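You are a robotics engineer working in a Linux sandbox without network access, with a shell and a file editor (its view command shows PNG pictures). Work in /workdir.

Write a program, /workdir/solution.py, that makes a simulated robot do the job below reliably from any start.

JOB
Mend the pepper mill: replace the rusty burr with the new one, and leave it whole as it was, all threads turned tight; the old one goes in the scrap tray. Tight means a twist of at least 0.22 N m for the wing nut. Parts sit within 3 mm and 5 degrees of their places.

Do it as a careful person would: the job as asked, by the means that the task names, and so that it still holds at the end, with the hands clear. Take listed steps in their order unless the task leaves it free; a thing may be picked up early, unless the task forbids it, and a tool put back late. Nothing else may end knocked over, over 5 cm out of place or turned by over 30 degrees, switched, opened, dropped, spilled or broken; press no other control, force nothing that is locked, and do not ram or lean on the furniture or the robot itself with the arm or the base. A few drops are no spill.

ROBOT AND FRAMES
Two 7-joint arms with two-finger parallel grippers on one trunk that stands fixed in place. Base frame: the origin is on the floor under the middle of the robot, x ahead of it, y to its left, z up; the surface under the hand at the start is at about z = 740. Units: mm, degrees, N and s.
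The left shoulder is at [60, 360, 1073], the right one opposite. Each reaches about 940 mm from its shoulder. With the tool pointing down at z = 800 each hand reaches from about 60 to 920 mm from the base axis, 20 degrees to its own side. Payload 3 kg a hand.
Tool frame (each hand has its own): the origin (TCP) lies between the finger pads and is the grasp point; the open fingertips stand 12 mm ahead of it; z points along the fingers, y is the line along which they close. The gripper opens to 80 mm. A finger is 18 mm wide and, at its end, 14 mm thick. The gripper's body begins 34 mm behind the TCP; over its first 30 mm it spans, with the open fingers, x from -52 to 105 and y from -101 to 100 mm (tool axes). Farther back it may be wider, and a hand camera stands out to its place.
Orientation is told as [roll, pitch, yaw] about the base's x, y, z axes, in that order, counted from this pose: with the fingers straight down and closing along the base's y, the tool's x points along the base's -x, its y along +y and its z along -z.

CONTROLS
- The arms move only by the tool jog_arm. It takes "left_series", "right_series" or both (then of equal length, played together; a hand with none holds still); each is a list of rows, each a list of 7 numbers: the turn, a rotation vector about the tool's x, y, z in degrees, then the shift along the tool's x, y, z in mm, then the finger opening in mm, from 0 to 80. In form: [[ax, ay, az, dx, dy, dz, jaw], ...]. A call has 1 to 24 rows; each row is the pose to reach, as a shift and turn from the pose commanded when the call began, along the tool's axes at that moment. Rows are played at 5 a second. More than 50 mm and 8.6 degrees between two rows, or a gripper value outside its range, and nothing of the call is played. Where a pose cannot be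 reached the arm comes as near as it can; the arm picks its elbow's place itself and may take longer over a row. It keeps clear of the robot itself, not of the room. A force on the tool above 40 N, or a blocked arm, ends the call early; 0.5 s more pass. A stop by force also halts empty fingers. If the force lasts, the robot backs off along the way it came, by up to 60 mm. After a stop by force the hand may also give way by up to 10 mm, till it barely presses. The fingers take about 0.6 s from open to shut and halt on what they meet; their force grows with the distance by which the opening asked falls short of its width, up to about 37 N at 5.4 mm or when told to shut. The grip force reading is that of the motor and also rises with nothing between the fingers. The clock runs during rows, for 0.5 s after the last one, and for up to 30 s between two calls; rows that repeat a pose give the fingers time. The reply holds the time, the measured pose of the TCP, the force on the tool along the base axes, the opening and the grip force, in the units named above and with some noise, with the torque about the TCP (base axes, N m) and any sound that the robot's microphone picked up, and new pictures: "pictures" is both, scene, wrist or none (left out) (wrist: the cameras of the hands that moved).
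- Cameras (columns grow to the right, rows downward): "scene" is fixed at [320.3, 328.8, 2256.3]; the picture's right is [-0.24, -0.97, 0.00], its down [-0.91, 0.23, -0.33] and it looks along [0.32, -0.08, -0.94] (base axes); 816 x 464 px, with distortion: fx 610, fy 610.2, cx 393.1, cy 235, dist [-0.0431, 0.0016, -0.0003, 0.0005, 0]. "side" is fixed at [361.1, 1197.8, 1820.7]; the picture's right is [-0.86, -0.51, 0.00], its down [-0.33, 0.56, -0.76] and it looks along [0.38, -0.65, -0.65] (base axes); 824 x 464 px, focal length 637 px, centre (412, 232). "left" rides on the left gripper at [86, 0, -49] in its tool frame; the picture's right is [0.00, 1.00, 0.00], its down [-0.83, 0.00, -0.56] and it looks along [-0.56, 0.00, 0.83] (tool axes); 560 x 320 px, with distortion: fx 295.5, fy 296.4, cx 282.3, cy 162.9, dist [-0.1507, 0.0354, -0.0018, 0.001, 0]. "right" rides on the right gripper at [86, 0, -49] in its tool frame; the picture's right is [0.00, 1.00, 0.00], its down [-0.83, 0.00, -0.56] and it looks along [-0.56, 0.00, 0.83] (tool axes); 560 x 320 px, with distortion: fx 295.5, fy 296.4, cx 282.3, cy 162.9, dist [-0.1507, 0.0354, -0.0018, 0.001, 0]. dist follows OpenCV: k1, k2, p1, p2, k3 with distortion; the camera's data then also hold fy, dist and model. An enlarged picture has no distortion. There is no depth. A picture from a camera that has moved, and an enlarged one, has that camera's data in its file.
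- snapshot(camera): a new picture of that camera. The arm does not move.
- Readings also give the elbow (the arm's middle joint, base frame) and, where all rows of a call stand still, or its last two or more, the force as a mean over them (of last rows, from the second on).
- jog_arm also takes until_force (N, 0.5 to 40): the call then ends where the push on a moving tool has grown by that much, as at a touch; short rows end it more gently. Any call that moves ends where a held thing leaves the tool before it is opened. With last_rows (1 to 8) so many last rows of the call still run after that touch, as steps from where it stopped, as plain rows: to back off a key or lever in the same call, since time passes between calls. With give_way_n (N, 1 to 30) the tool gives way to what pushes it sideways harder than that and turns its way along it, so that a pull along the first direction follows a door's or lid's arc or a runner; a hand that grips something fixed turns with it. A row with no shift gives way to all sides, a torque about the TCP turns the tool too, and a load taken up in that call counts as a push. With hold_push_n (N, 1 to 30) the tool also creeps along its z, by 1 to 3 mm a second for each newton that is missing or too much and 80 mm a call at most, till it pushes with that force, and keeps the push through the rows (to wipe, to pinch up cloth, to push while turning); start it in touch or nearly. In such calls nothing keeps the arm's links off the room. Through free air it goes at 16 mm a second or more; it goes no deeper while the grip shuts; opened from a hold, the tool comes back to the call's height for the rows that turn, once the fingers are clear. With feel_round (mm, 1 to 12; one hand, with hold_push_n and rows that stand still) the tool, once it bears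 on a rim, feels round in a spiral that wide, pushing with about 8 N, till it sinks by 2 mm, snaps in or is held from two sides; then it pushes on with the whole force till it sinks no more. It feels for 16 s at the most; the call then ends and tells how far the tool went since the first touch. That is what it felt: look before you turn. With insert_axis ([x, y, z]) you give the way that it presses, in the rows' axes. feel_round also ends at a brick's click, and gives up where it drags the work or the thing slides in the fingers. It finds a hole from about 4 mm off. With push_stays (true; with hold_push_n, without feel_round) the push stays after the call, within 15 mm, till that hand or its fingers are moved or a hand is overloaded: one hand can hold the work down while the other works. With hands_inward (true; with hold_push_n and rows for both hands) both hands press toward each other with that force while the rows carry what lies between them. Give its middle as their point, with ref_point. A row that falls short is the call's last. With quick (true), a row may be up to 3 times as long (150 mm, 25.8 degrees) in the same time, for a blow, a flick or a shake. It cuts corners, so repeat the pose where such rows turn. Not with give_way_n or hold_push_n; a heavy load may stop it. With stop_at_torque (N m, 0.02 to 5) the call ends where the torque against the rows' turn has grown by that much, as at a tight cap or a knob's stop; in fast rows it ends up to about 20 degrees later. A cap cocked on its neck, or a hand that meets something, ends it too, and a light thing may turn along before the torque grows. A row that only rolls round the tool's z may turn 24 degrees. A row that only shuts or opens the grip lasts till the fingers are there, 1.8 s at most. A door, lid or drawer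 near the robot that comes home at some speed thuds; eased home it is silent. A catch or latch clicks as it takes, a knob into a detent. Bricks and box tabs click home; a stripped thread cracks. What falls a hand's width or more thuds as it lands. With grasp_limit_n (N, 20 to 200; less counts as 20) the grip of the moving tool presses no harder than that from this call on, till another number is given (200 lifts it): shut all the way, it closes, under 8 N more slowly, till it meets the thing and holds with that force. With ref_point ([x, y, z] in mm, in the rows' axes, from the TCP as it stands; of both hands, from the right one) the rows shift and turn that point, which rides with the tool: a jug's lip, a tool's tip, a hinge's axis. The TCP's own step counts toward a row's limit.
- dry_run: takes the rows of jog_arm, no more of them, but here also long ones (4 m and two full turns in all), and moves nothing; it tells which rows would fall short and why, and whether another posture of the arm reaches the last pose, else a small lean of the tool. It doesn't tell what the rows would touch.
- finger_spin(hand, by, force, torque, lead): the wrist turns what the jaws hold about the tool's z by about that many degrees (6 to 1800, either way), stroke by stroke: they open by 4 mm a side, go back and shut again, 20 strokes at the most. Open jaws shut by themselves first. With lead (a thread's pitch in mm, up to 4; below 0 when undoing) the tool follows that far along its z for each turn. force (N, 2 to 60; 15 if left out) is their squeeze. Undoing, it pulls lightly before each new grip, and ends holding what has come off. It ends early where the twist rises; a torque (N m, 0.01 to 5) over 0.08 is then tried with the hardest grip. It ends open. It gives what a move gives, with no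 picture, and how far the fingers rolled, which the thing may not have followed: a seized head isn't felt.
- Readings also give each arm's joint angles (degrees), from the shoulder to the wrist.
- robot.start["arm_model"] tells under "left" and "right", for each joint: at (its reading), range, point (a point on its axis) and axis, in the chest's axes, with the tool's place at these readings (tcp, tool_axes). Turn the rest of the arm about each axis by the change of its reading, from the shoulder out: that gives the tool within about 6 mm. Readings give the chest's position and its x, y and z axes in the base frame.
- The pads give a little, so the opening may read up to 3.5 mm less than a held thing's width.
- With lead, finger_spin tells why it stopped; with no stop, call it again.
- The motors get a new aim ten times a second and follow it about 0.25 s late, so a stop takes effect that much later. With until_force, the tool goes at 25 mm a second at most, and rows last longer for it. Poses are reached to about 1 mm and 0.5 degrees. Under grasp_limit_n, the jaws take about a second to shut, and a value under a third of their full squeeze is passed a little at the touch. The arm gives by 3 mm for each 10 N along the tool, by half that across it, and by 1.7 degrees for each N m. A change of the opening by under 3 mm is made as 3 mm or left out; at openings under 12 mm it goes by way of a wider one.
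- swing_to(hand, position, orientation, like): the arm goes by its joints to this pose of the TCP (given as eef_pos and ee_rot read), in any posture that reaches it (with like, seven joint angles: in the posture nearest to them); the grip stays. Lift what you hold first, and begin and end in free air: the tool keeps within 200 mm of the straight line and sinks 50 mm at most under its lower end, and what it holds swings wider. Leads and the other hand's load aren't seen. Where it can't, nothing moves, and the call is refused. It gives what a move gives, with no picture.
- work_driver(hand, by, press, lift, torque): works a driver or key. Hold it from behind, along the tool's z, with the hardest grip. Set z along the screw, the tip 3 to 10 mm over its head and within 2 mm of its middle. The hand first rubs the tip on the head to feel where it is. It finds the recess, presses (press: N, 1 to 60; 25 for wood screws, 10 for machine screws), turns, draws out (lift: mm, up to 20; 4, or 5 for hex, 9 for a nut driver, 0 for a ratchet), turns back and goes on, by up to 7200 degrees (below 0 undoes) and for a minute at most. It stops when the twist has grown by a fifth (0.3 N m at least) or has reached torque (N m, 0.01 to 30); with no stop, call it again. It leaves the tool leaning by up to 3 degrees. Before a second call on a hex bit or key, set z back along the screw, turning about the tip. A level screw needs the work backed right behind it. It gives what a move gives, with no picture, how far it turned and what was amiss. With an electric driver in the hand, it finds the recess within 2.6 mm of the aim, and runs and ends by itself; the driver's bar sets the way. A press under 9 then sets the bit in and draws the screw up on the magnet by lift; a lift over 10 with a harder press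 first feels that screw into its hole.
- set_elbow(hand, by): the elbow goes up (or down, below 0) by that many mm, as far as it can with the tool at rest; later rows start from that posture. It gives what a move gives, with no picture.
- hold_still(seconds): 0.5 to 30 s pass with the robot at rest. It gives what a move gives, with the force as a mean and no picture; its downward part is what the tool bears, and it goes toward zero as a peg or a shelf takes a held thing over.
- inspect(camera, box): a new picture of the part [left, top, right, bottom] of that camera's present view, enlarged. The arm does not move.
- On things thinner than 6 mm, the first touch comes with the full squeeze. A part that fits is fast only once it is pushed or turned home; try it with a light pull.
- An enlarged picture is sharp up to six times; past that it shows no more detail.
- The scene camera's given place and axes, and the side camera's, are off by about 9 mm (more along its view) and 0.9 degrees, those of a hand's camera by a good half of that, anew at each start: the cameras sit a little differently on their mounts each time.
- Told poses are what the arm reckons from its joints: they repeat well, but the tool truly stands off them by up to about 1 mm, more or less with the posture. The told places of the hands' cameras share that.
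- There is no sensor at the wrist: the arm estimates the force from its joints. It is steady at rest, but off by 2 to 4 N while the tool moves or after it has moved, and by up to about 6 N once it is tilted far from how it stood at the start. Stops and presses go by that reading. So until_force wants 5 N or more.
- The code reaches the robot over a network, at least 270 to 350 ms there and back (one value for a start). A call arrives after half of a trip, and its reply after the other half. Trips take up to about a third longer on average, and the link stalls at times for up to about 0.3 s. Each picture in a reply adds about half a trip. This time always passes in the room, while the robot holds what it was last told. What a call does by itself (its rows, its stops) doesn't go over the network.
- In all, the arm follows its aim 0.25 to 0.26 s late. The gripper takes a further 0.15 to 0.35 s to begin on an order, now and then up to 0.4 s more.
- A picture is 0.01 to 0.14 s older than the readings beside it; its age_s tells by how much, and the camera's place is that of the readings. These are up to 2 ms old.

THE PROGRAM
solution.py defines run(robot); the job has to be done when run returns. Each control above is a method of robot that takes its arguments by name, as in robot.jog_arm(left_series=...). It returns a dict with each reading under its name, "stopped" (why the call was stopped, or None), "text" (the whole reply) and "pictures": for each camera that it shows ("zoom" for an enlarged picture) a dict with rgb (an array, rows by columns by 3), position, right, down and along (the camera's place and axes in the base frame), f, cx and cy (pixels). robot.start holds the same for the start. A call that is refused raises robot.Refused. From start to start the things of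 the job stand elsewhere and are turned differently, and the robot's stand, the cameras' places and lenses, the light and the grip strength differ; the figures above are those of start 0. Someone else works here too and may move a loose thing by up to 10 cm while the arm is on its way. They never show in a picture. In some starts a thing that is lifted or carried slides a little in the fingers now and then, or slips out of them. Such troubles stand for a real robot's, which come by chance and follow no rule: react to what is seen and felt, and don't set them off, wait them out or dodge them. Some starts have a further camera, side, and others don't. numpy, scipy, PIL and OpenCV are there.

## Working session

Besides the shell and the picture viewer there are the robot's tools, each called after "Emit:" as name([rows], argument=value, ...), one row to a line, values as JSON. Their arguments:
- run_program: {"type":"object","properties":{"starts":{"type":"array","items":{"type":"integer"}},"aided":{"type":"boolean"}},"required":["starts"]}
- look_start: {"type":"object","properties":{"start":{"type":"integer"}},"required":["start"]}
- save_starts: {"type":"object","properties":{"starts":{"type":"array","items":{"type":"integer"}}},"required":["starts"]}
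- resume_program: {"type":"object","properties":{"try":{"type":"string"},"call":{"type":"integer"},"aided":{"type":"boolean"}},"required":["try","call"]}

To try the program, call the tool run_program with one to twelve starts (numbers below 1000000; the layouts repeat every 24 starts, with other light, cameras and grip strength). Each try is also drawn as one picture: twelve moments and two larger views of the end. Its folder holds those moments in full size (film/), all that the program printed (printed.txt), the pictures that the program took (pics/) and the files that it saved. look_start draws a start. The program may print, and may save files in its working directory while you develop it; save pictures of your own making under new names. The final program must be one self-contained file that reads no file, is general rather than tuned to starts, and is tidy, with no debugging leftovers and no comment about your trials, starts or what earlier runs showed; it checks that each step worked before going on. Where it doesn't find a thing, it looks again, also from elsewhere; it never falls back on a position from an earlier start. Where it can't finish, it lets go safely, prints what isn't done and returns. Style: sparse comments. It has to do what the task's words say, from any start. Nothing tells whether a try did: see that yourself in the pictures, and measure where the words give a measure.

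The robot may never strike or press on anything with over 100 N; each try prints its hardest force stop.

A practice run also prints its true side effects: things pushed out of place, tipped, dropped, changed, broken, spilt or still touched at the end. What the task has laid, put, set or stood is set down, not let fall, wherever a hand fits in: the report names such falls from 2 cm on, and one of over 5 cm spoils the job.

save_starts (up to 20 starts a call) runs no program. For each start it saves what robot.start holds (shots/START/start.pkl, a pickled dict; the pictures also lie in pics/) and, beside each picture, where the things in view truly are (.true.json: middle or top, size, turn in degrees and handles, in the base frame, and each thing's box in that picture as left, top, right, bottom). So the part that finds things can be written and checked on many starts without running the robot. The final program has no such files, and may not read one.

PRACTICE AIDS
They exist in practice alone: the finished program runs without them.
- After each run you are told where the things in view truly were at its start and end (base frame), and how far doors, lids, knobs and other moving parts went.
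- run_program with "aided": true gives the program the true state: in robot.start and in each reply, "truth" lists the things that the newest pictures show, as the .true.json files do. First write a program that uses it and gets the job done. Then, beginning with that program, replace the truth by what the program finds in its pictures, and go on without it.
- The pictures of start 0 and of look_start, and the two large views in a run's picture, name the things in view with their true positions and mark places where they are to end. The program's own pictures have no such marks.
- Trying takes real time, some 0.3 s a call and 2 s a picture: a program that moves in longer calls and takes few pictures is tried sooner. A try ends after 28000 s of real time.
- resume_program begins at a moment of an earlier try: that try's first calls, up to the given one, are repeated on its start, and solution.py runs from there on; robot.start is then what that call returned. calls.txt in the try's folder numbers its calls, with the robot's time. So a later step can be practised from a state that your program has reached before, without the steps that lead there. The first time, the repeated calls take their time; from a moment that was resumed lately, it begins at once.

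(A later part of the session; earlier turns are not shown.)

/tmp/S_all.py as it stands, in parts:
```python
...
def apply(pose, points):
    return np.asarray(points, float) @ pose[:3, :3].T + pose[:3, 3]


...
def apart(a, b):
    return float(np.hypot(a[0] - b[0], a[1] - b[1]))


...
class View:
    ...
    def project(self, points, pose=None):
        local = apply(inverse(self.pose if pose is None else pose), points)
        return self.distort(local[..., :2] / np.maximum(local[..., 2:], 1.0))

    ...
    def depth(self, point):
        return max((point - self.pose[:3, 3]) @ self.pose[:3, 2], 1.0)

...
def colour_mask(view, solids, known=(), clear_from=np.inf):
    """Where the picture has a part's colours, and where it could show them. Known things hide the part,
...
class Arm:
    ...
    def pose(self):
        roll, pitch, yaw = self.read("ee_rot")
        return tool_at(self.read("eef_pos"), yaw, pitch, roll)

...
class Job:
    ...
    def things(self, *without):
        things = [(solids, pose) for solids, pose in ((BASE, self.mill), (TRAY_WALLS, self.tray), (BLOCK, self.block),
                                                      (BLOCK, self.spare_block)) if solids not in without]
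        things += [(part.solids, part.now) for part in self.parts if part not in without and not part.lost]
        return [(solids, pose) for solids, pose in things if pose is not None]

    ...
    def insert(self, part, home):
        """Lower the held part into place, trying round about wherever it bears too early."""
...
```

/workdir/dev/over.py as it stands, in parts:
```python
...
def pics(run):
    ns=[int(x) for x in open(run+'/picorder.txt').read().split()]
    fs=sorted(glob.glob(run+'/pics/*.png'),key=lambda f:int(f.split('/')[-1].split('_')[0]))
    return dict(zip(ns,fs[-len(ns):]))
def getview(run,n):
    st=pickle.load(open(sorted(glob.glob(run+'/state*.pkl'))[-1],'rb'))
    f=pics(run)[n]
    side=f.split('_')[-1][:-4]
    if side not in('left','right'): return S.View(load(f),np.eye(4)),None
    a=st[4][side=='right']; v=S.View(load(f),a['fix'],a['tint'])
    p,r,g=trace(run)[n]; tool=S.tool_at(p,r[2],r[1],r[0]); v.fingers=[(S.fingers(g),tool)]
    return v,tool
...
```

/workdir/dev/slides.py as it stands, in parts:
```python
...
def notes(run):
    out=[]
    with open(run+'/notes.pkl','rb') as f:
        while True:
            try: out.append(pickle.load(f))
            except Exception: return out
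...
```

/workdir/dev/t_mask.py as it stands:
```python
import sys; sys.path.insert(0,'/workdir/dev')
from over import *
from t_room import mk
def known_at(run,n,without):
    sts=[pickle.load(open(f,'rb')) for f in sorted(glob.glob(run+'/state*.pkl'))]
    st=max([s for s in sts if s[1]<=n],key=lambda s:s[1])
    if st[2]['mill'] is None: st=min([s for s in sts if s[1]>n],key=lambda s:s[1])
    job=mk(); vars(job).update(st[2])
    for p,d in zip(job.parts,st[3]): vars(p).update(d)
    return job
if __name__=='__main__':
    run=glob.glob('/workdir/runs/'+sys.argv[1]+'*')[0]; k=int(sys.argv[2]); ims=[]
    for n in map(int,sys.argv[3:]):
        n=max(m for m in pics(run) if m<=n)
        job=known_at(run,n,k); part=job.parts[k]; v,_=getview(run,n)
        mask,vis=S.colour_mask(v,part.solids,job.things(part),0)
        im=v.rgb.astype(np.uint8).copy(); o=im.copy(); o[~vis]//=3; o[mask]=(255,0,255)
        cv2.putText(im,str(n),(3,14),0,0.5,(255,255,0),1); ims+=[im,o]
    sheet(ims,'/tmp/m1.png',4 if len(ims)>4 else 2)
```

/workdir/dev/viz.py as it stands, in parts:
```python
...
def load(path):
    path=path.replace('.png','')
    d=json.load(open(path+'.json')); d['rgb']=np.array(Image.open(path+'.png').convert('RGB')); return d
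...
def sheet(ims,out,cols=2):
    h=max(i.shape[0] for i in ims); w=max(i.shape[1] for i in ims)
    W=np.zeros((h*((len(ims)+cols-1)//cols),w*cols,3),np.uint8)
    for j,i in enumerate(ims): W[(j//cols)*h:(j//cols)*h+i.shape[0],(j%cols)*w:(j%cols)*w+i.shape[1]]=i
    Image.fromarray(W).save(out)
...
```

View /tmp/m1.png

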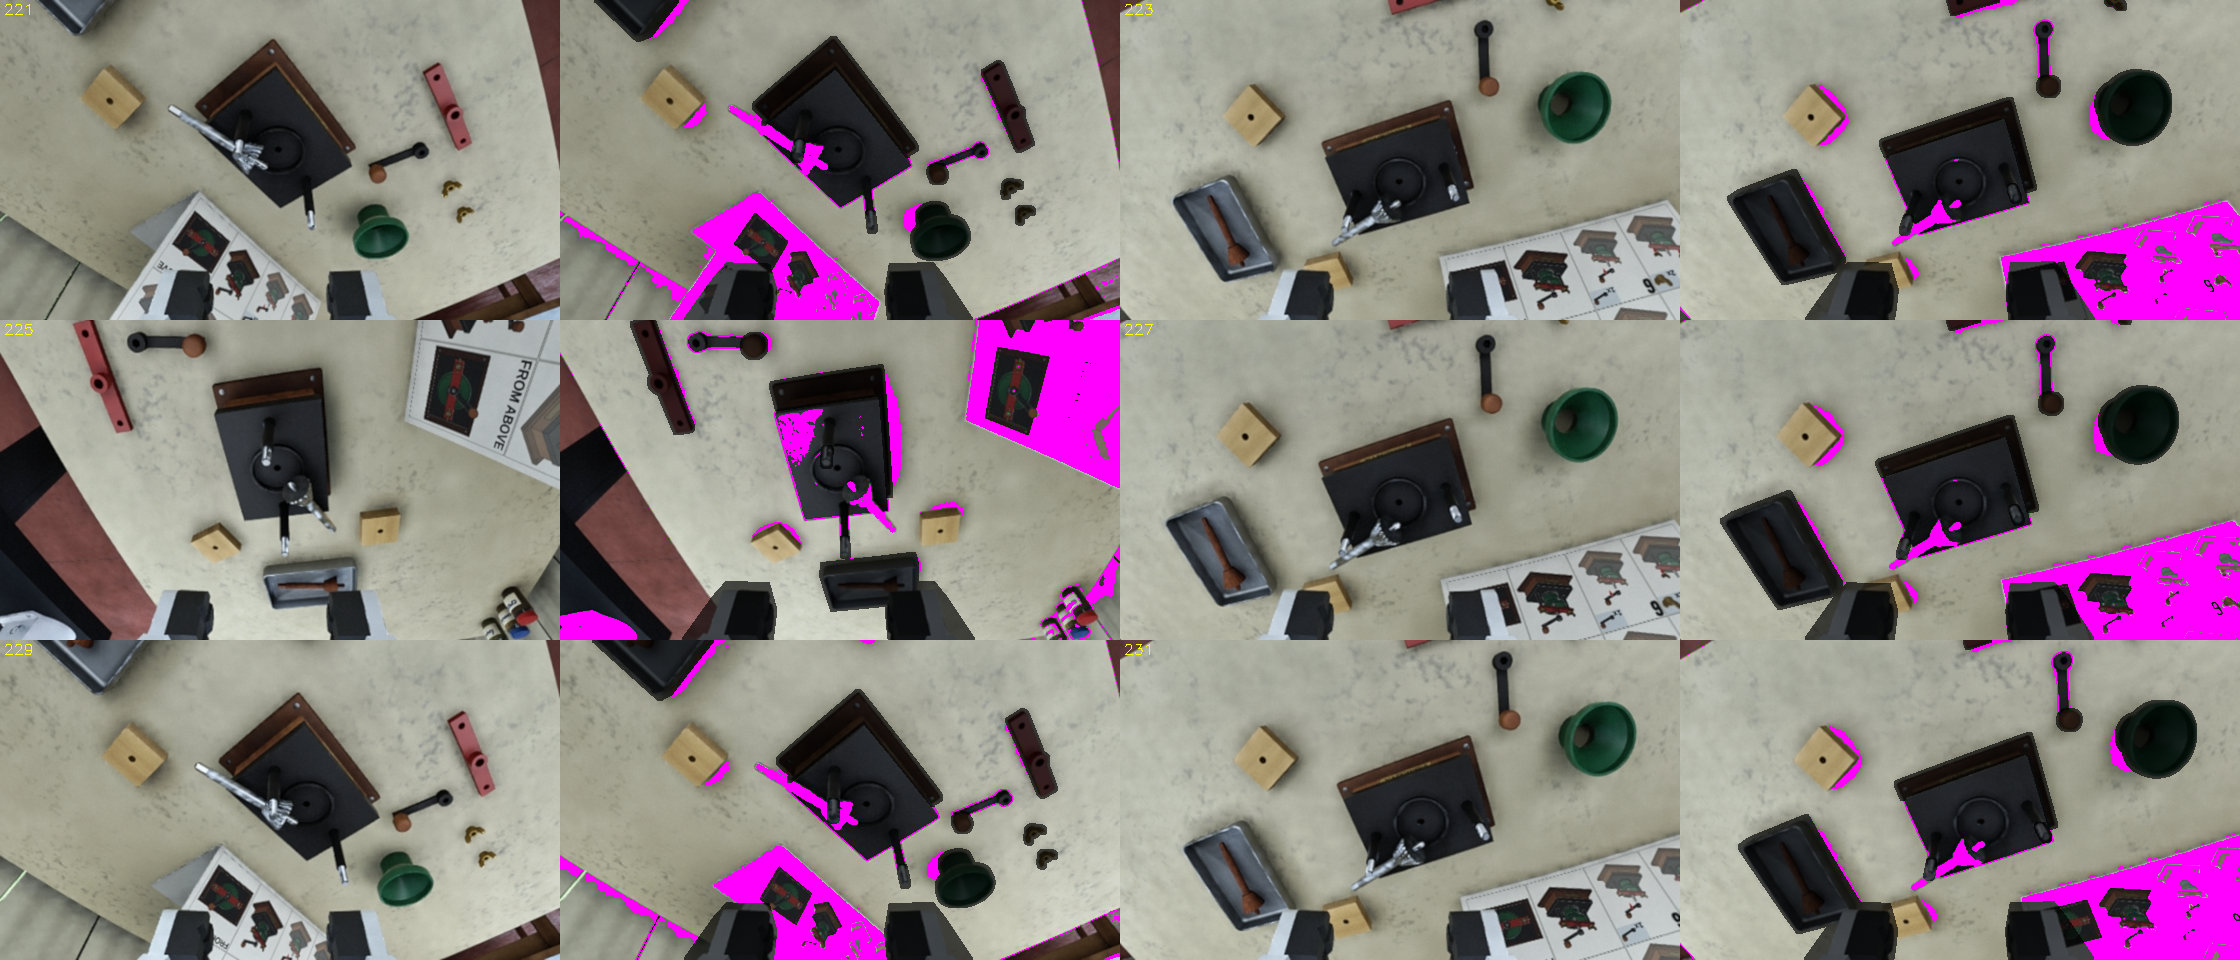

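```bash
cd /workdir && nproc && cat > dev/bench_mk.py <<'E'
"""collects all examine cases -> /tmp/bench.pkl"""
import sys; sys.path.insert(0,'/workdir/dev')
from t_mask import *
NAMES={'crank':('crank',0),'wing nut':('wing nut',1),'bridge':('red bridge',3),'hopper':('green hopper',4),'rusty burr':('rusty burr',5),'new burr':('burr',6)}
cases=[]
for d in sorted(glob.glob('/workdir/runs/0[3-9]*')):
    try: N=notes(d); P=sorted(pics(d))
    except Exception: continue
    truth={}
    for i,(n,t,v) in enumerate(N):
        if 'truth' in t: truth.setdefault(v[0],[]).append(v[1:])
        if t.startswith('examine') and len(v)>=4:
            name=t[8:]; tn,k=NAMES[name]
            if tn not in truth: continue
            spot=np.array(v[3]); T=truth[tn][-1]
            if k==1: T=min(truth[tn][-2:],key=lambda e:np.linalg.norm(np.array(e[0])-spot))
            try: job=known_at(d,n,k)
            except Exception as e: continue
            if job.mill is None: continue
            if k==1: k=min((1,2),key=lambda j:-1e9 if job.parts[j].lost else -S.apart(job.parts[j].pose[:3,3],job.parts[j].home[:3,3])*0+ (0 if j==1 else 1))
            cases.append(dict(run=d,n=n,name=name,ns=[m for m in P if m<=n][-3:],spot=spot,truth=T,was=v[:3]))
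pickle.dump(cases,open('/tmp/bench.pkl','wb'))
import collections
print(collections.Counter((c['name'],S.apart(c['spot'],c['truth'][0])<80) for c in cases))
for c in cases:
    if c['name']=='new burr': print(c['run'][14:],c['n'],c['spot'].round(),c['truth'][:3],'%.2f %.2f'%tuple(c['was'][1:3]),S.apply(c['was'][0],(0,0,68)).round())
E
python dev/bench_mk.py
```

```text
2
Counter({('wing nut', True): 481, ('hopper', True): 84, ('new burr', False): 49, ('crank', True): 47, ('bridge', True): 46, ('rusty burr', True): 43, ('new burr', True): 37, ('wing nut', False): 26, ('crank', False): 24, ('rusty burr', False): 1, ('bridge', False): 1, ('hopper', False): 1})
035_start10 302 [749. 150. 827.] [(776.0, -93.0, 753.0), -64.0, 97] 0.16 0.24 [758. 151. 836.]
035_start10 309 [773. -96. 757.] [(776.0, -93.0, 753.0), -64.0, 97] 0.44 0.62 [776. -93. 755.]
035_start10 338 [544. 131. 759.] [(552.0, 139.0, 753.0), -24.0, 97] 0.53 0.84 [552. 139. 752.]
035_start2 234 [799. 119. 839.] [(800.0, 120.0, 861.0), -79.0, 0] 0.15 0.70 [799. 119. 859.]
035_start2 242 [827. 111. 826.] [(800.0, 120.0, 861.0), -79.0, 0] 0.15 0.73 [799. 119. 859.]
035_start2 248 [744. 113. 828.] [(800.0, 120.0, 861.0), -79.0, 0] 0.16 0.72 [799. 119. 859.]
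035_start2 256 [879. 138. 758.] [(800.0, 120.0, 861.0), -79.0, 0] 0.21 0.19 [836. 144. 858.]
035_start2 263 [730. 313. 763.] [(800.0, 120.0, 861.0), -79.0, 0] 0.11 0.30 [725. 318. 793.]
035_start2 271 [834.  53. 826.] [(800.0, 120.0, 861.0), -79.0, 0] 0.16 0.27 [821. 119. 862.]
035_start2 277 [674. -28. 763.] [(800.0, 120.0, 861.0), -79.0, 0] 0.05 0.17 [634. -41. 758.]
037_start12 219 [685.  56. 761.] [(682.0, 58.0, 753.0), 52.0, 97] 0.50 0.72 [682.  58. 754.]
037_start12 246 [526. 152. 759.] [(534.0, 158.0, 753.0), -8.0, 97] 0.62 0.86 [534. 158. 753.]
037_start3 220 [801. 121. 840.] [(803.0, 120.0, 824.0), -54.0, 96] 0.31 0.30 [804. 121. 824.]
037_start3 228 [795. 113. 833.] [(803.0, 120.0, 824.0), -54.0, 96] 0.34 0.33 [804. 121. 825.]
037_start3 235 [789. 264. 760.] [(803.0, 120.0, 824.0), -54.0, 96] 0.07 0.29 [801. 293. 771.]
037_start3 244 [657. 258. 761.] [(803.0, 120.0, 824.0), -54.0, 96] 0.18 0.27 [734. 267. 821.]
037_start3 250 [1050.  277.  764.] [(803.0, 120.0, 824.0), -54.0, 96] 0.11 0.32 [1035.  287.  837.]
037_start3 259 [ 808. -123.  761.] [(803.0, 120.0, 824.0), -54.0, 96] 0.07 0.23 [ 769. -134.  812.]
037_start3 266 [693. 547. 757.] [(803.0, 120.0, 824.0), -54.0, 96] 0.08 0.44 [694. 566. 745.]
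037_start3 275 [881. 117. 761.] [(803.0, 120.0, 824.0), -54.0, 96] 0.25 0.27 [814. 149. 853.]
037_start3 281 [717.  -3. 759.] [(803.0, 120.0, 824.0), -54.0, 96] 0.03 0.14 [687. -34. 750.]
037_start3 289 [1005.  362.  758.] [(803.0, 120.0, 824.0), -54.0, 96] 0.09 0.25 [1027.  382.  847.]
037_start3 296 [ 494. -673.  762.] [(803.0, 120.0, 824.0), -54.0, 96] 0.00 0.19 [ 498. -675.  782.]
037_start3 304 [779.  77. 821.] [(803.0, 120.0, 824.0), -54.0, 96] 0.36 0.38 [804. 121. 825.]
037_start3 310 [845.  79. 821.] [(803.0, 120.0, 824.0), -54.0, 96] 0.33 0.37 [804. 121. 825.]
037_start3 320 [685.  22. 760.] [(803.0, 120.0, 824.0), -54.0, 96] 0.03 0.18 [688. -35. 756.]
037_start3 327 [1014.  314.  755.] [(803.0, 120.0, 824.0), -54.0, 96] 0.10 0.29 [1054.  336.  853.]
037_start3 335 [796. 350. 759.] [(803.0, 120.0, 824.0), -54.0, 96] 0.07 0.32 [792. 295. 784.]
037_start3 349 [801. 121. 840.] [(803.0, 120.0, 824.0), -54.0, 96] 0.32 0.29 [804. 121. 824.]
037_start3 357 [794. 113. 833.] [(803.0, 120.0, 824.0), -54.0, 96] 0.32 0.36 [803. 121. 825.]
037_start3 364 [789. 264. 760.] [(803.0, 120.0, 824.0), -54.0, 96] 0.08 0.28 [804. 282. 786.]
037_start3 373 [1048.  278.  764.] [(803.0, 120.0, 824.0), -54.0, 96] 0.11 0.32 [1035.  286.  837.]
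037_start3 382 [ 805. -123.  761.] [(803.0, 120.0, 824.0), -54.0, 96] 0.04 0.17 [ 766. -123.  824.]
037_start3 389 [692. 548. 756.] [(803.0, 120.0, 824.0), -54.0, 96] 0.08 0.35 [698. 577. 756.]
037_start3 398 [881. 114. 761.] [(803.0, 120.0, 824.0), -54.0, 96] 0.26 0.24 [814. 147. 851.]
037_start3 405 [ 874. -149.  761.] [(803.0, 120.0, 824.0), -54.0, 96] 0.15 0.31 [ 877. -169.  751.]
037_start3 413 [ 473. -495.  762.] [(803.0, 120.0, 824.0), -54.0, 96] 0.03 0.36 [ 444. -427.  766.]
037_start3 420 [ 552. -684.  761.] [(803.0, 120.0, 824.0), -54.0, 96] 0.00 0.16 [ 550. -687.  782.]
037_start3 428 [779.  77. 821.] [(803.0, 120.0, 824.0), -54.0, 96] 0.36 0.38 [804. 121. 824.]
037_start3 434 [853. 136. 818.] [(803.0, 120.0, 824.0), -54.0, 96] 0.33 0.30 [804. 121. 823.]
037_start3 444 [683.  23. 760.] [(803.0, 120.0, 824.0), -54.0, 96] 0.04 0.19 [686. -33. 757.]
037_start3 451 [1009.  314.  755.] [(803.0, 120.0, 824.0), -54.0, 96] 0.10 0.18 [1039.  348.  852.]
037_start3 459 [791. 349. 759.] [(803.0, 120.0, 824.0), -54.0, 96] 0.09 0.31 [797. 295. 781.]
037_start3 478 [688. 809. 758.] [(803.0, 120.0, 824.0), -54.0, 96] 0.04 0.28 [718. 784. 802.]
037_start3 493 [801. 121. 840.] [(803.0, 120.0, 824.0), -54.0, 96] 0.32 0.29 [804. 121. 825.]
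037_start3 501 [795. 113. 833.] [(803.0, 120.0, 824.0), -54.0, 96] 0.33 0.31 [804. 121. 824.]
037_start3 508 [786. 264. 760.] [(803.0, 120.0, 824.0), -54.0, 96] 0.08 0.24 [805. 279. 783.]
037_start3 517 [833. 295. 763.] [(803.0, 120.0, 824.0), -54.0, 96] 0.07 0.25 [804. 297. 780.]
037_start3 523 [657. 260. 761.] [(803.0, 120.0, 824.0), -54.0, 96] 0.12 0.18 [691. 239. 815.]
037_start3 532 [ 806. -123.  761.] [(803.0, 120.0, 824.0), -54.0, 96] 0.07 0.23 [ 777. -130.  812.]
037_start3 539 [695. 548. 756.] [(803.0, 120.0, 824.0), -54.0, 96] 0.08 0.39 [708. 573. 746.]
037_start3 548 [881. 118. 761.] [(803.0, 120.0, 824.0), -54.0, 96] 0.25 0.24 [811. 132. 832.]
037_start3 554 [950. -15. 762.] [(803.0, 120.0, 824.0), -54.0, 96] 0.07 0.35 [918. -29. 800.]
037_start3 562 [ 470. -490.  762.] [(803.0, 120.0, 824.0), -54.0, 96] 0.03 0.31 [ 444. -452.  764.]
037_start3 569 [ 552. -683.  761.] [(803.0, 120.0, 824.0), -54.0, 96] 0.00 0.16 [ 552. -686.  781.]
037_start3 577 [779.  77. 821.] [(803.0, 120.0, 824.0), -54.0, 96] 0.36 0.44 [804. 121. 824.]
037_start3 584 [806. 338. 754.] [(803.0, 120.0, 824.0), -54.0, 96] 0.09 0.26 [799. 294. 772.]
037_start3 592 [654.   5. 759.] [(803.0, 120.0, 824.0), -54.0, 96] 0.03 0.20 [663.  13. 768.]
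037_start3 600 [1011.  314.  755.] [(803.0, 120.0, 824.0), -54.0, 96] 0.09 0.17 [1056.  362.  840.]
037_start3 620 [727. 809. 757.] [(803.0, 120.0, 824.0), -54.0, 96] 0.05 0.21 [748. 673. 961.]
040_start3 221 [801. 121. 840.] [(767.0, 99.0, 876.0), -79.0, 0] 0.14 0.33 [791. 134. 821.]
040_start3 229 [791.  95. 833.] [(767.0, 99.0, 876.0), -79.0, 0] 0.14 0.27 [793. 136. 836.]
040_start3 236 [788. 263. 760.] [(767.0, 99.0, 876.0), -79.0, 0] 0.05 0.24 [800. 298. 774.]
040_start3 244 [754.  73. 825.] [(767.0, 99.0, 876.0), -79.0, 0] 0.28 0.55 [768.  99. 875.]
041_start3 216 [801. 121. 840.] [(789.0, 140.0, 876.0), -75.0, 0] 0.17 0.29 [791. 143. 839.]
041_start3 224 [815. 130. 834.] [(789.0, 140.0, 876.0), -75.0, 0] 0.16 0.34 [800. 149. 849.]
041_start3 230 [693.  13. 760.] [(789.0, 140.0, 876.0), -75.0, 0] 0.04 0.17 [681. -30. 755.]
041_start3 238 [767.  92. 824.] [(789.0, 140.0, 876.0), -75.0, 0] 0.20 0.31 [793. 139. 850.]
041_start3 244 [880. 137. 758.] [(789.0, 140.0, 876.0), -75.0, 0] 0.16 0.25 [805. 141. 840.]
041_start3 252 [817. 173. 828.] [(789.0, 140.0, 876.0), -75.0, 0] 0.17 0.31 [796. 138. 839.]
041_start3 259 [794. 258. 756.] [(789.0, 140.0, 876.0), -75.0, 0] 0.13 0.20 [822. 209. 873.]
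041_start3 268 [851. 116. 829.] [(789.0, 140.0, 876.0), -75.0, 0] 0.19 0.28 [788. 135. 862.]
041_start3 274 [748. 131. 828.] [(789.0, 140.0, 876.0), -75.0, 0] 0.36 0.56 [789. 141. 882.]
054_start7 225 [800. 119. 840.] [(840.0, 57.0, 819.0), 177.0, 105] 0.09 0.27 [827.  84. 835.]
054_start7 233 [838.  76. 827.] [(840.0, 57.0, 819.0), 177.0, 105] 0.09 0.26 [824.  87. 836.]
054_start7 239 [675. -22. 760.] [(840.0, 57.0, 819.0), 177.0, 105] 0.06 0.20 [662. -24. 807.]
054_start7 247 [766. 179. 830.] [(840.0, 57.0, 819.0), 177.0, 105] 0.16 0.31 [844. 195. 894.]
054_start7 253 [879. 135. 758.] [(840.0, 57.0, 819.0), 177.0, 105] 0.07 0.41 [864.  77. 789.]
054_start7 261 [825. 111. 831.] [(840.0, 57.0, 819.0), 177.0, 105] 0.09 0.24 [829.  79. 830.]
054_start7 268 [ 816. -124.  762.] [(840.0, 57.0, 819.0), 177.0, 105] 0.07 0.23 [777. -77. 862.]
054_start7 279 [851.   3. 761.] [(840.0, 57.0, 819.0), 177.0, 105] 0.17 0.24 [841.  18. 865.]
054_start7 286 [813. 334. 759.] [(840.0, 57.0, 819.0), 177.0, 105] 0.06 0.23 [773. 313. 764.]
054_start7 294 [889.  87. 759.] [(840.0, 57.0, 819.0), 177.0, 105] 0.16 0.22 [862. 106. 900.]
054_start7 301 [686. 295. 760.] [(840.0, 57.0, 819.0), 177.0, 105] 0.21 0.29 [719. 261. 835.]
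054_start7 309 [783. 405. 758.] [(840.0, 57.0, 819.0), 177.0, 105] 0.07 0.29 [763. 353. 799.]
054_start7 317 [903.  23. 756.] [(840.0, 57.0, 819.0), 177.0, 105] 0.17 0.53 [865.  69. 791.]
```

```bash
cd /workdir && cat > dev/bench.py <<'E'
import sys,time; sys.path.insert(0,'/workdir/dev')
from t_mask import *
K={'crank':0,'wing nut':1,'bridge':3,'hopper':4,'rusty burr':5,'new burr':6}
def setup(c):
    job=known_at(c['run'],c['n'],0); k=K[c['name']]
    if k==1:
        a,b=job.nuts
        on=[p for p in (a,b) if p.lost] or ([a] if a.mounted and b.mounted else [p for p in (b,a) if not p.mounted][:1] if all(not p.mounted for p in (a,b)) or a.done or b.done else [p for p in (a,b) if p.mounted])
        part=on[0]
        near=[p for p in (a,b) if S.apart(p.pose[:3,3],c['truth'][0])<8]
        if near: part=near[0]
    else: part=job.parts[k]
    return job,part,[getview(c['run'],m)[0] for m in c['ns']]
def cases(): return pickle.load(open('/tmp/bench.pkl','rb'))
def pick(run,n): return [c for c in cases() if c['run'].endswith(run) and c['n']==n][0]
def crop(v,im,p,r=95):
    x,y=v.project(np.array(p,float)).astype(int); im=np.pad(im,((r,r),(r,r),(0,0)))
    x,y=np.clip(x,0,559),np.clip(y,0,319); return im[y:y+2*r,x:x+2*r]
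E
cat > /tmp/d2.py <<'E'
import sys; sys.path.insert(0,'/workdir/dev')
from bench import *
ims=[]
for run,n in (('035_start2',234),('037_start3',220),('040_start3',221),('041_start3',216),('054_start7',225),('035_start10',309),('037_start12',219)):
    c=pick(run,n); job,part,views=setup(c)
    for v in views:
        mask,vis=S.colour_mask(v,part.solids,job.things(part),v.depth(c['spot'])-54)
        im=v.rgb.astype(np.uint8).copy(); o=im.copy(); o[~vis]//=3; o[mask]=(255,0,255)
        ims+=[crop(v,im,c['truth'][0]),crop(v,o,c['truth'][0])]
ims=[cv2.resize(i,None,fx=1.2,fy=1.2,interpolation=cv2.INTER_CUBIC) for i in ims]
sheet(ims,'/tmp/m1.png',6)
E
python /tmp/d2.py
```

```text
(no output)
```

View /tmp/m1.png

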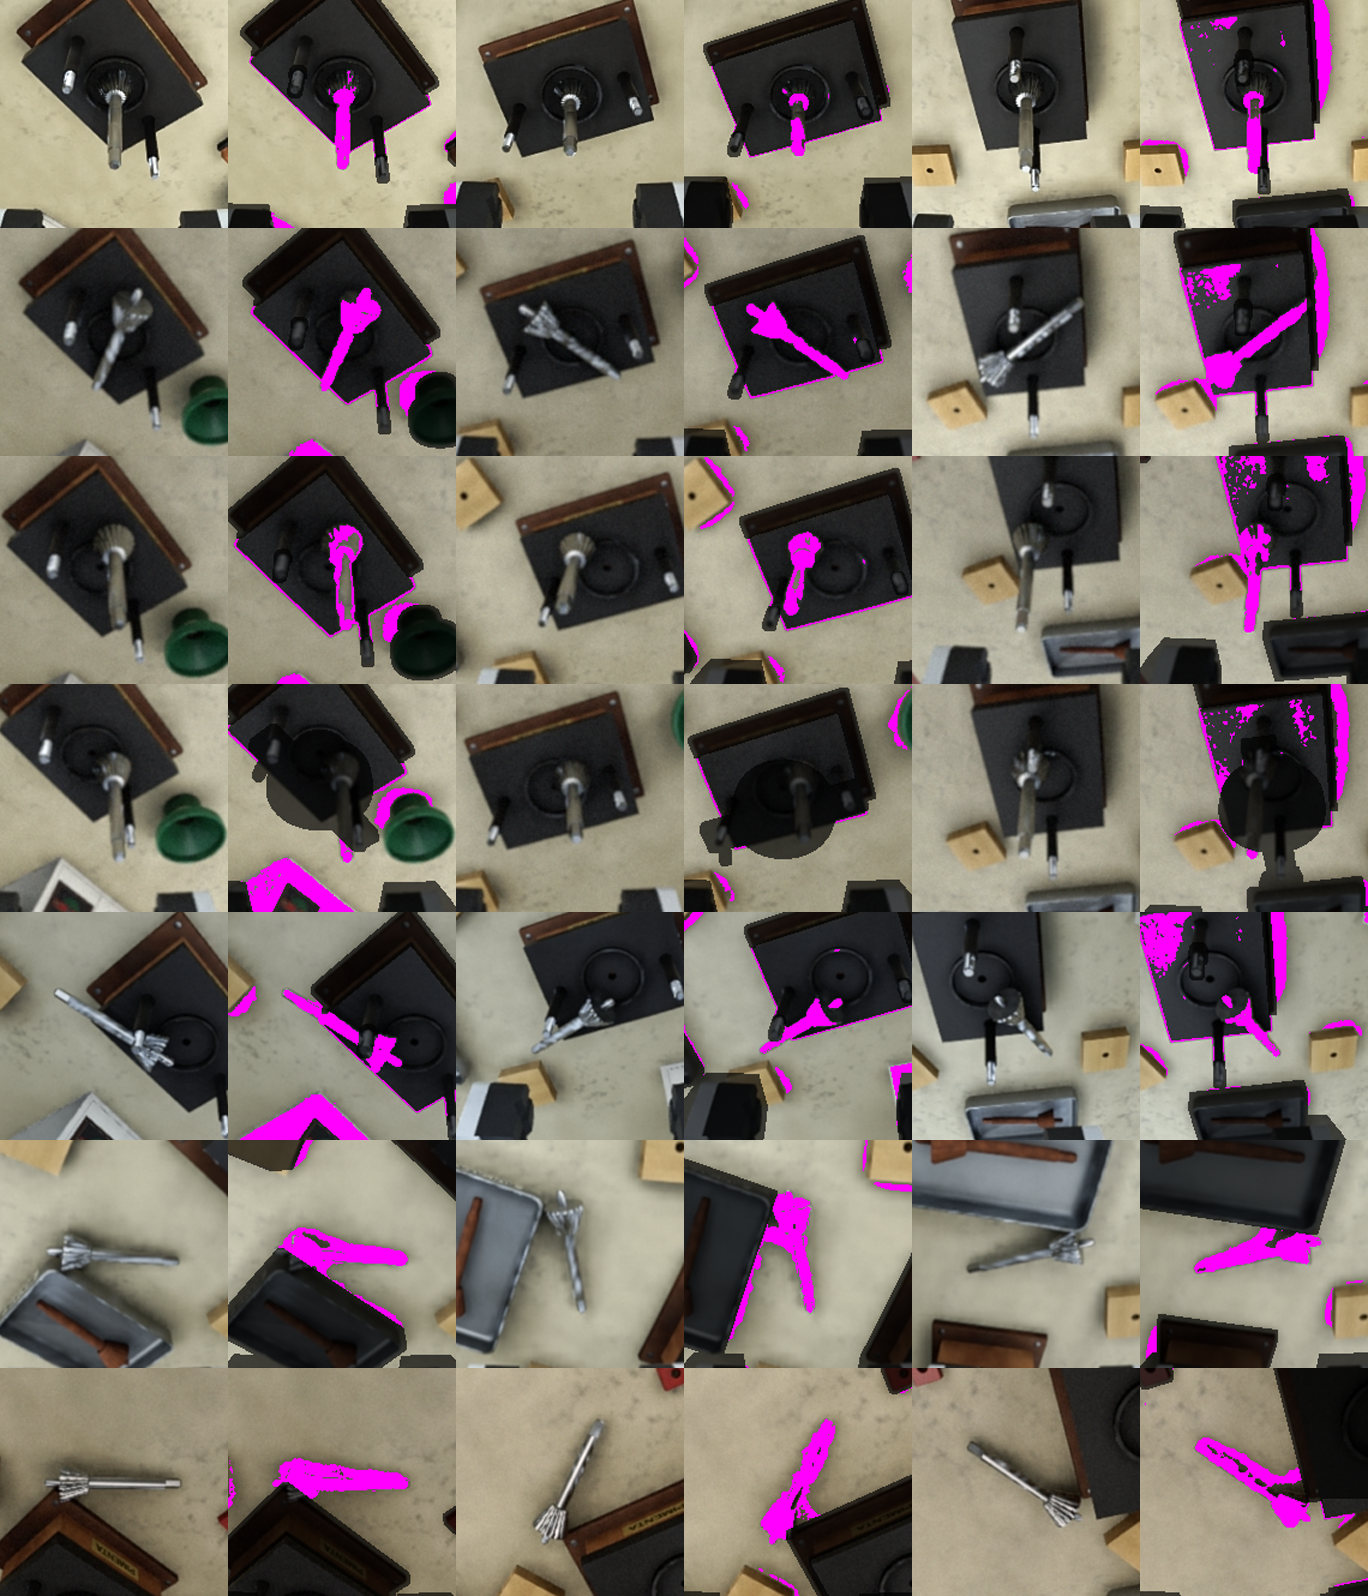

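```bash
cd /workdir; wc -l dev/src/*; ls
```

```text
   85 dev/src/00_head.py
  139 dev/src/10_shapes.py
  357 dev/src/20_vision.py
  217 dev/src/30_arm.py
  906 dev/src/40_job.py
 1704 total
dev
pics
runs
shots
show.py
solution.py
start0
```

```bash
cd /workdir; cat dev/src/00_head* dev/src/10_shapes*
```

```text
"""Replace the rusty burr of a pepper mill with the new one and put the mill together again."""
from contextlib import suppress
from itertools import chain, cycle, product

import cv2
import numpy as np
from scipy.spatial import ConvexHull
from scipy.spatial.transform import Rotation
from scipy.special import expit

DOWN = np.diag([-1.0, 1.0, -1.0])
UP = np.array([0.0, 0.0, 1.0])
TABLE = 740.0
ALOFT = TABLE + 250


class Trouble(Exception):
    """A step did not work."""


# ---------------------------------------------------------------- frames

def frame(at=(0, 0, 0), yaw=0.0, pitch=0.0, roll=0.0):
    pose = np.eye(4)
    pose[:3, :3] = Rotation.from_euler("xyz", [roll, pitch, yaw], degrees=True).as_matrix()
    pose[:3, 3] = at
    return pose


def tool_at(at, yaw, pitch=0.0, roll=0.0):
    pose = frame(at, yaw, pitch, roll)
    pose[:3, :3] = pose[:3, :3] @ DOWN
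    return pose


def nudge(step):
    """The pose of a shift (mm) and a rotation vector (degrees)."""
    pose = np.eye(4)
    pose[:3, :3] = Rotation.from_rotvec(step[3:], degrees=True).as_matrix()
    pose[:3, 3] = step[:3]
    return pose


def inverse(pose):
    back = np.eye(4)
    back[:3, :3] = pose[:3, :3].T
    back[:3, 3] = -pose[:3, :3].T @ pose[:3, 3]
    return back


def apply(pose, points):
    return np.asarray(points, float) @ pose[:3, :3].T + pose[:3, 3]


def raised(pose, by):
    return frame((0, 0, by)) @ pose


def backed(tool, by=35.0):
    return tool @ frame(-by * UP)


def yaw_of(pose):
    return np.degrees(np.arctan2(pose[1, 0], pose[0, 0]))


def tilt_of(pose):
    return np.degrees(np.arccos(np.clip(pose[2, 2], -1, 1)))


def heading(vector):
    return np.degrees(np.arctan2(vector[1], vector[0]))


def unit(angle):
    return np.array([np.cos(np.radians(angle)), np.sin(np.radians(angle)), 0.0])


def nearest(angle, to, period=360.0):
    return to + (angle - to + period / 2) % period - period / 2


def apart(a, b):
    return float(np.hypot(a[0] - b[0], a[1] - b[1]))


# ---------------------------------------------------------------- shapes

class Solid:
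    """A convex piece of a part, in the part's frame."""

    def __init__(self, colour, points):
        hull = ConvexHull(points)
        self.colour, self.volume = colour, hull.volume
        self.points = hull.points[hull.vertices]
        self.planes = np.unique(hull.equations.round(5), axis=0)

    def distance(self, points):
        return (points @ self.planes[:, :3].T + self.planes[:, 3]).max(axis=1)

    def met_at(self, eye, ends):
        """Where the rays from the eye enter the solid (1 at their ends), or infinity."""
        rate = (ends - eye) @ self.planes[:, :3].T
        with np.errstate(divide="ignore", invalid="ignore"):
            t = -(self.planes[:, :3] @ eye + self.planes[:, 3]) / rate
        enter = np.where(rate < 0, t, -np.inf).max(axis=1)
        leave = np.where(rate >= 0, t, np.inf).min(axis=1)
        return np.where((enter < leave) & (leave > 0), enter, np.inf)


def turned(colour, profile, x=0.0, sides=36):
    a = (np.arange(sides) + 0.5) * 2 * np.pi / sides
    return Solid(colour, [(x + r * c, r * s, z) for z, r in profile for c, s in zip(np.cos(a), np.sin(a))])


def slab(colour, xs, ys, zs):
    return Solid(colour, [(x, y, z) for x in xs for y in ys for z in zs])


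def plate(colour, outline, half):
    return Solid(colour, [(x, y, z) for x, z in outline for y in (-half, half)])


def burr_solids(colour):
    return [turned(colour, [(0, 2), (2.7, 4), (15, 4)]), turned(colour, [(15, 19), (17, 19), (41, 9.8)]),
            turned(colour, [(40, 6), (118, 6)]), turned(colour, [(118, 5.4), (136, 5.4)], sides=12)]


def fingers(gap):
    return [Solid(None, [(x, side * (gap / 2 + y), z) for z, half, back in ((12, 8, 14), (5, 9.5, 16), (-34, 10, 28))
                         for x in (-half, half) for y in (0.3, back)]) for side in (-1, 1)]


WING = [(6, 1), (15.8, 7.2), (18.4, 17.2), (16.2, 20.6), (11.1, 20.6), (7.1, 12)]
NUT = [turned("brass", [(0, 9), (11.1, 7.8)]), plate("brass", WING, 1.7),
       plate("brass", [(-x, z) for x, z in WING], 1.7)]
CRANK = [turned("black", [(0, 11.5), (13.8, 11.5)]), slab("black", (0, 81.5), (-6.8, 6.8), (0, 5)),
         turned("rust", [(10, 8), (15.6, 12.5), (29.6, 12.5), (32.6, 10.7)], x=74),
         turned("black", [(5, 6.5), (10, 6.5)], x=74, sides=12)]
BRIDGE = [slab("red", (-74, 74), (-11.8, 11.8), (0, 9.9)), turned("red", [(9.9, 11.9), (22, 11.9)])]
HOPPER = [turned("green", [(0, 28), (30.3, 28)]), turned("green", [(30.3, 28), (50.2, 46), (63.8, 46)], sides=48)]
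BLOCK = [slab("wood", (-32, 32), (-32, 32), (0, 20))]
TRAY = [Solid("grey", [(sx * (77 + r * np.cos(a)), sy * (47.5 + r * np.sin(a)), z) for z, r in ((0, 11), (27.6, 12.5))
                       for sx in (-1, 1) for sy in (-1, 1) for a in np.linspace(0, np.pi / 2, 5)])]
TRAY_WALLS = [slab("grey", (-88, 88), (-58, 58), (0, 4)),
              *[slab("grey", (side * 86, side * 90), (-60, 60), (0, 28)) for side in (-1, 1)],
              *[slab("grey", (-90, 90), (side * 56, side * 60), (0, 28)) for side in (-1, 1)]]
BASE = [slab("rust", (-98, 98), (-70, 70), (0, 11)), slab("labelled", (-80, 80), (-58, 58), (11, 52)),
        slab("black", (-80, 80), (-60, 60), (52, 68)), turned("black", [(68, 33.8), (74, 33.8)]),
        *[turned(colour, profile, x=x, sides=12) for x in (-60, 60)
          for colour, profile in (("black", [(68, 6), (132, 6)]), ("steel", [(132, 4), (156, 4)]))]]


def moved(solids, pose):
    return [Solid(solid.colour, apply(pose, solid.points)) for solid in solids]


def corners_of(solids):
    return np.concatenate([solid.points for solid in solids])


def middle_of(solids):
    return (corners_of(solids).min(axis=0) + corners_of(solids).max(axis=0)) / 2


def lowest(solids, pose):
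    return apply(pose, corners_of(solids))[:, 2].min()


def length_of(solids):
    return np.ptp(corners_of(solids), axis=0).max()


TOP = moved(BRIDGE, frame(132 * UP)) + moved(HOPPER, frame(68 * UP))
STOCK = BLOCK + moved(burr_solids(None), frame(5 * UP))


def lattice(xs, ys, zs, step=9.0):
    axes = [np.linspace(a, b, int(np.ceil((b - a) / step)) + 1) for a, b in (xs, ys, zs)]
    return np.stack(np.meshgrid(*axes), axis=-1).reshape(-1, 3)


def box_points(solids, step):
    corners = corners_of(solids)
    return lattice(*zip(corners.min(axis=0), corners.max(axis=0)), step)


def filling(solids):
    points = box_points(solids, 2.0)
    return points[np.any([solid.distance(points) < 0.5 for solid in solids], axis=0)]


HAND = np.concatenate([lattice((-20, 20), (-101, 101), (-100, -34)), lattice((-52, -20), (-25, 25), (-100, -45)),
                       lattice((20, 70), (-10, 10), (-90, -60)), lattice((68, 103), (-22, 22), (-90, -53)),
                       lattice((-45, 45), (-45, 45), (-210, -100), 12.0)])


def finger_points(gap):
    finger = np.concatenate([lattice((-9, 9), (0, 14), (0, 12), 5.0), lattice((-9, 9), (0, 22), (-34, 0), 7.0)])
    finger = finger + (0, gap / 2, 0)
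    return np.concatenate([finger, finger * (1, -1, 1)])


def hand_points(gap):
    return np.concatenate([finger_points(gap), HAND])


def sag(tool, gap):
    """The height over the table that the tool's origin needs at its attitude."""
    return max(-(finger_points(gap) @ tool[2, :3]).min(), 3 - (HAND @ tool[2, :3]).min())


def clearance(points, obstacles):
    """The least distance from the points to the obstacles, counted up to 30 mm."""
    least = 30.0
    for solids, pose in obstacles:
        local = apply(inverse(pose), points)
        for solid in solids:
            low, high = solid.points.min(axis=0) - 30, solid.points.max(axis=0) + 30
            near = local[np.all((local > low) & (local < high), axis=1)]
            if len(near):
                least = min(least, solid.distance(near).min())
    return least
```

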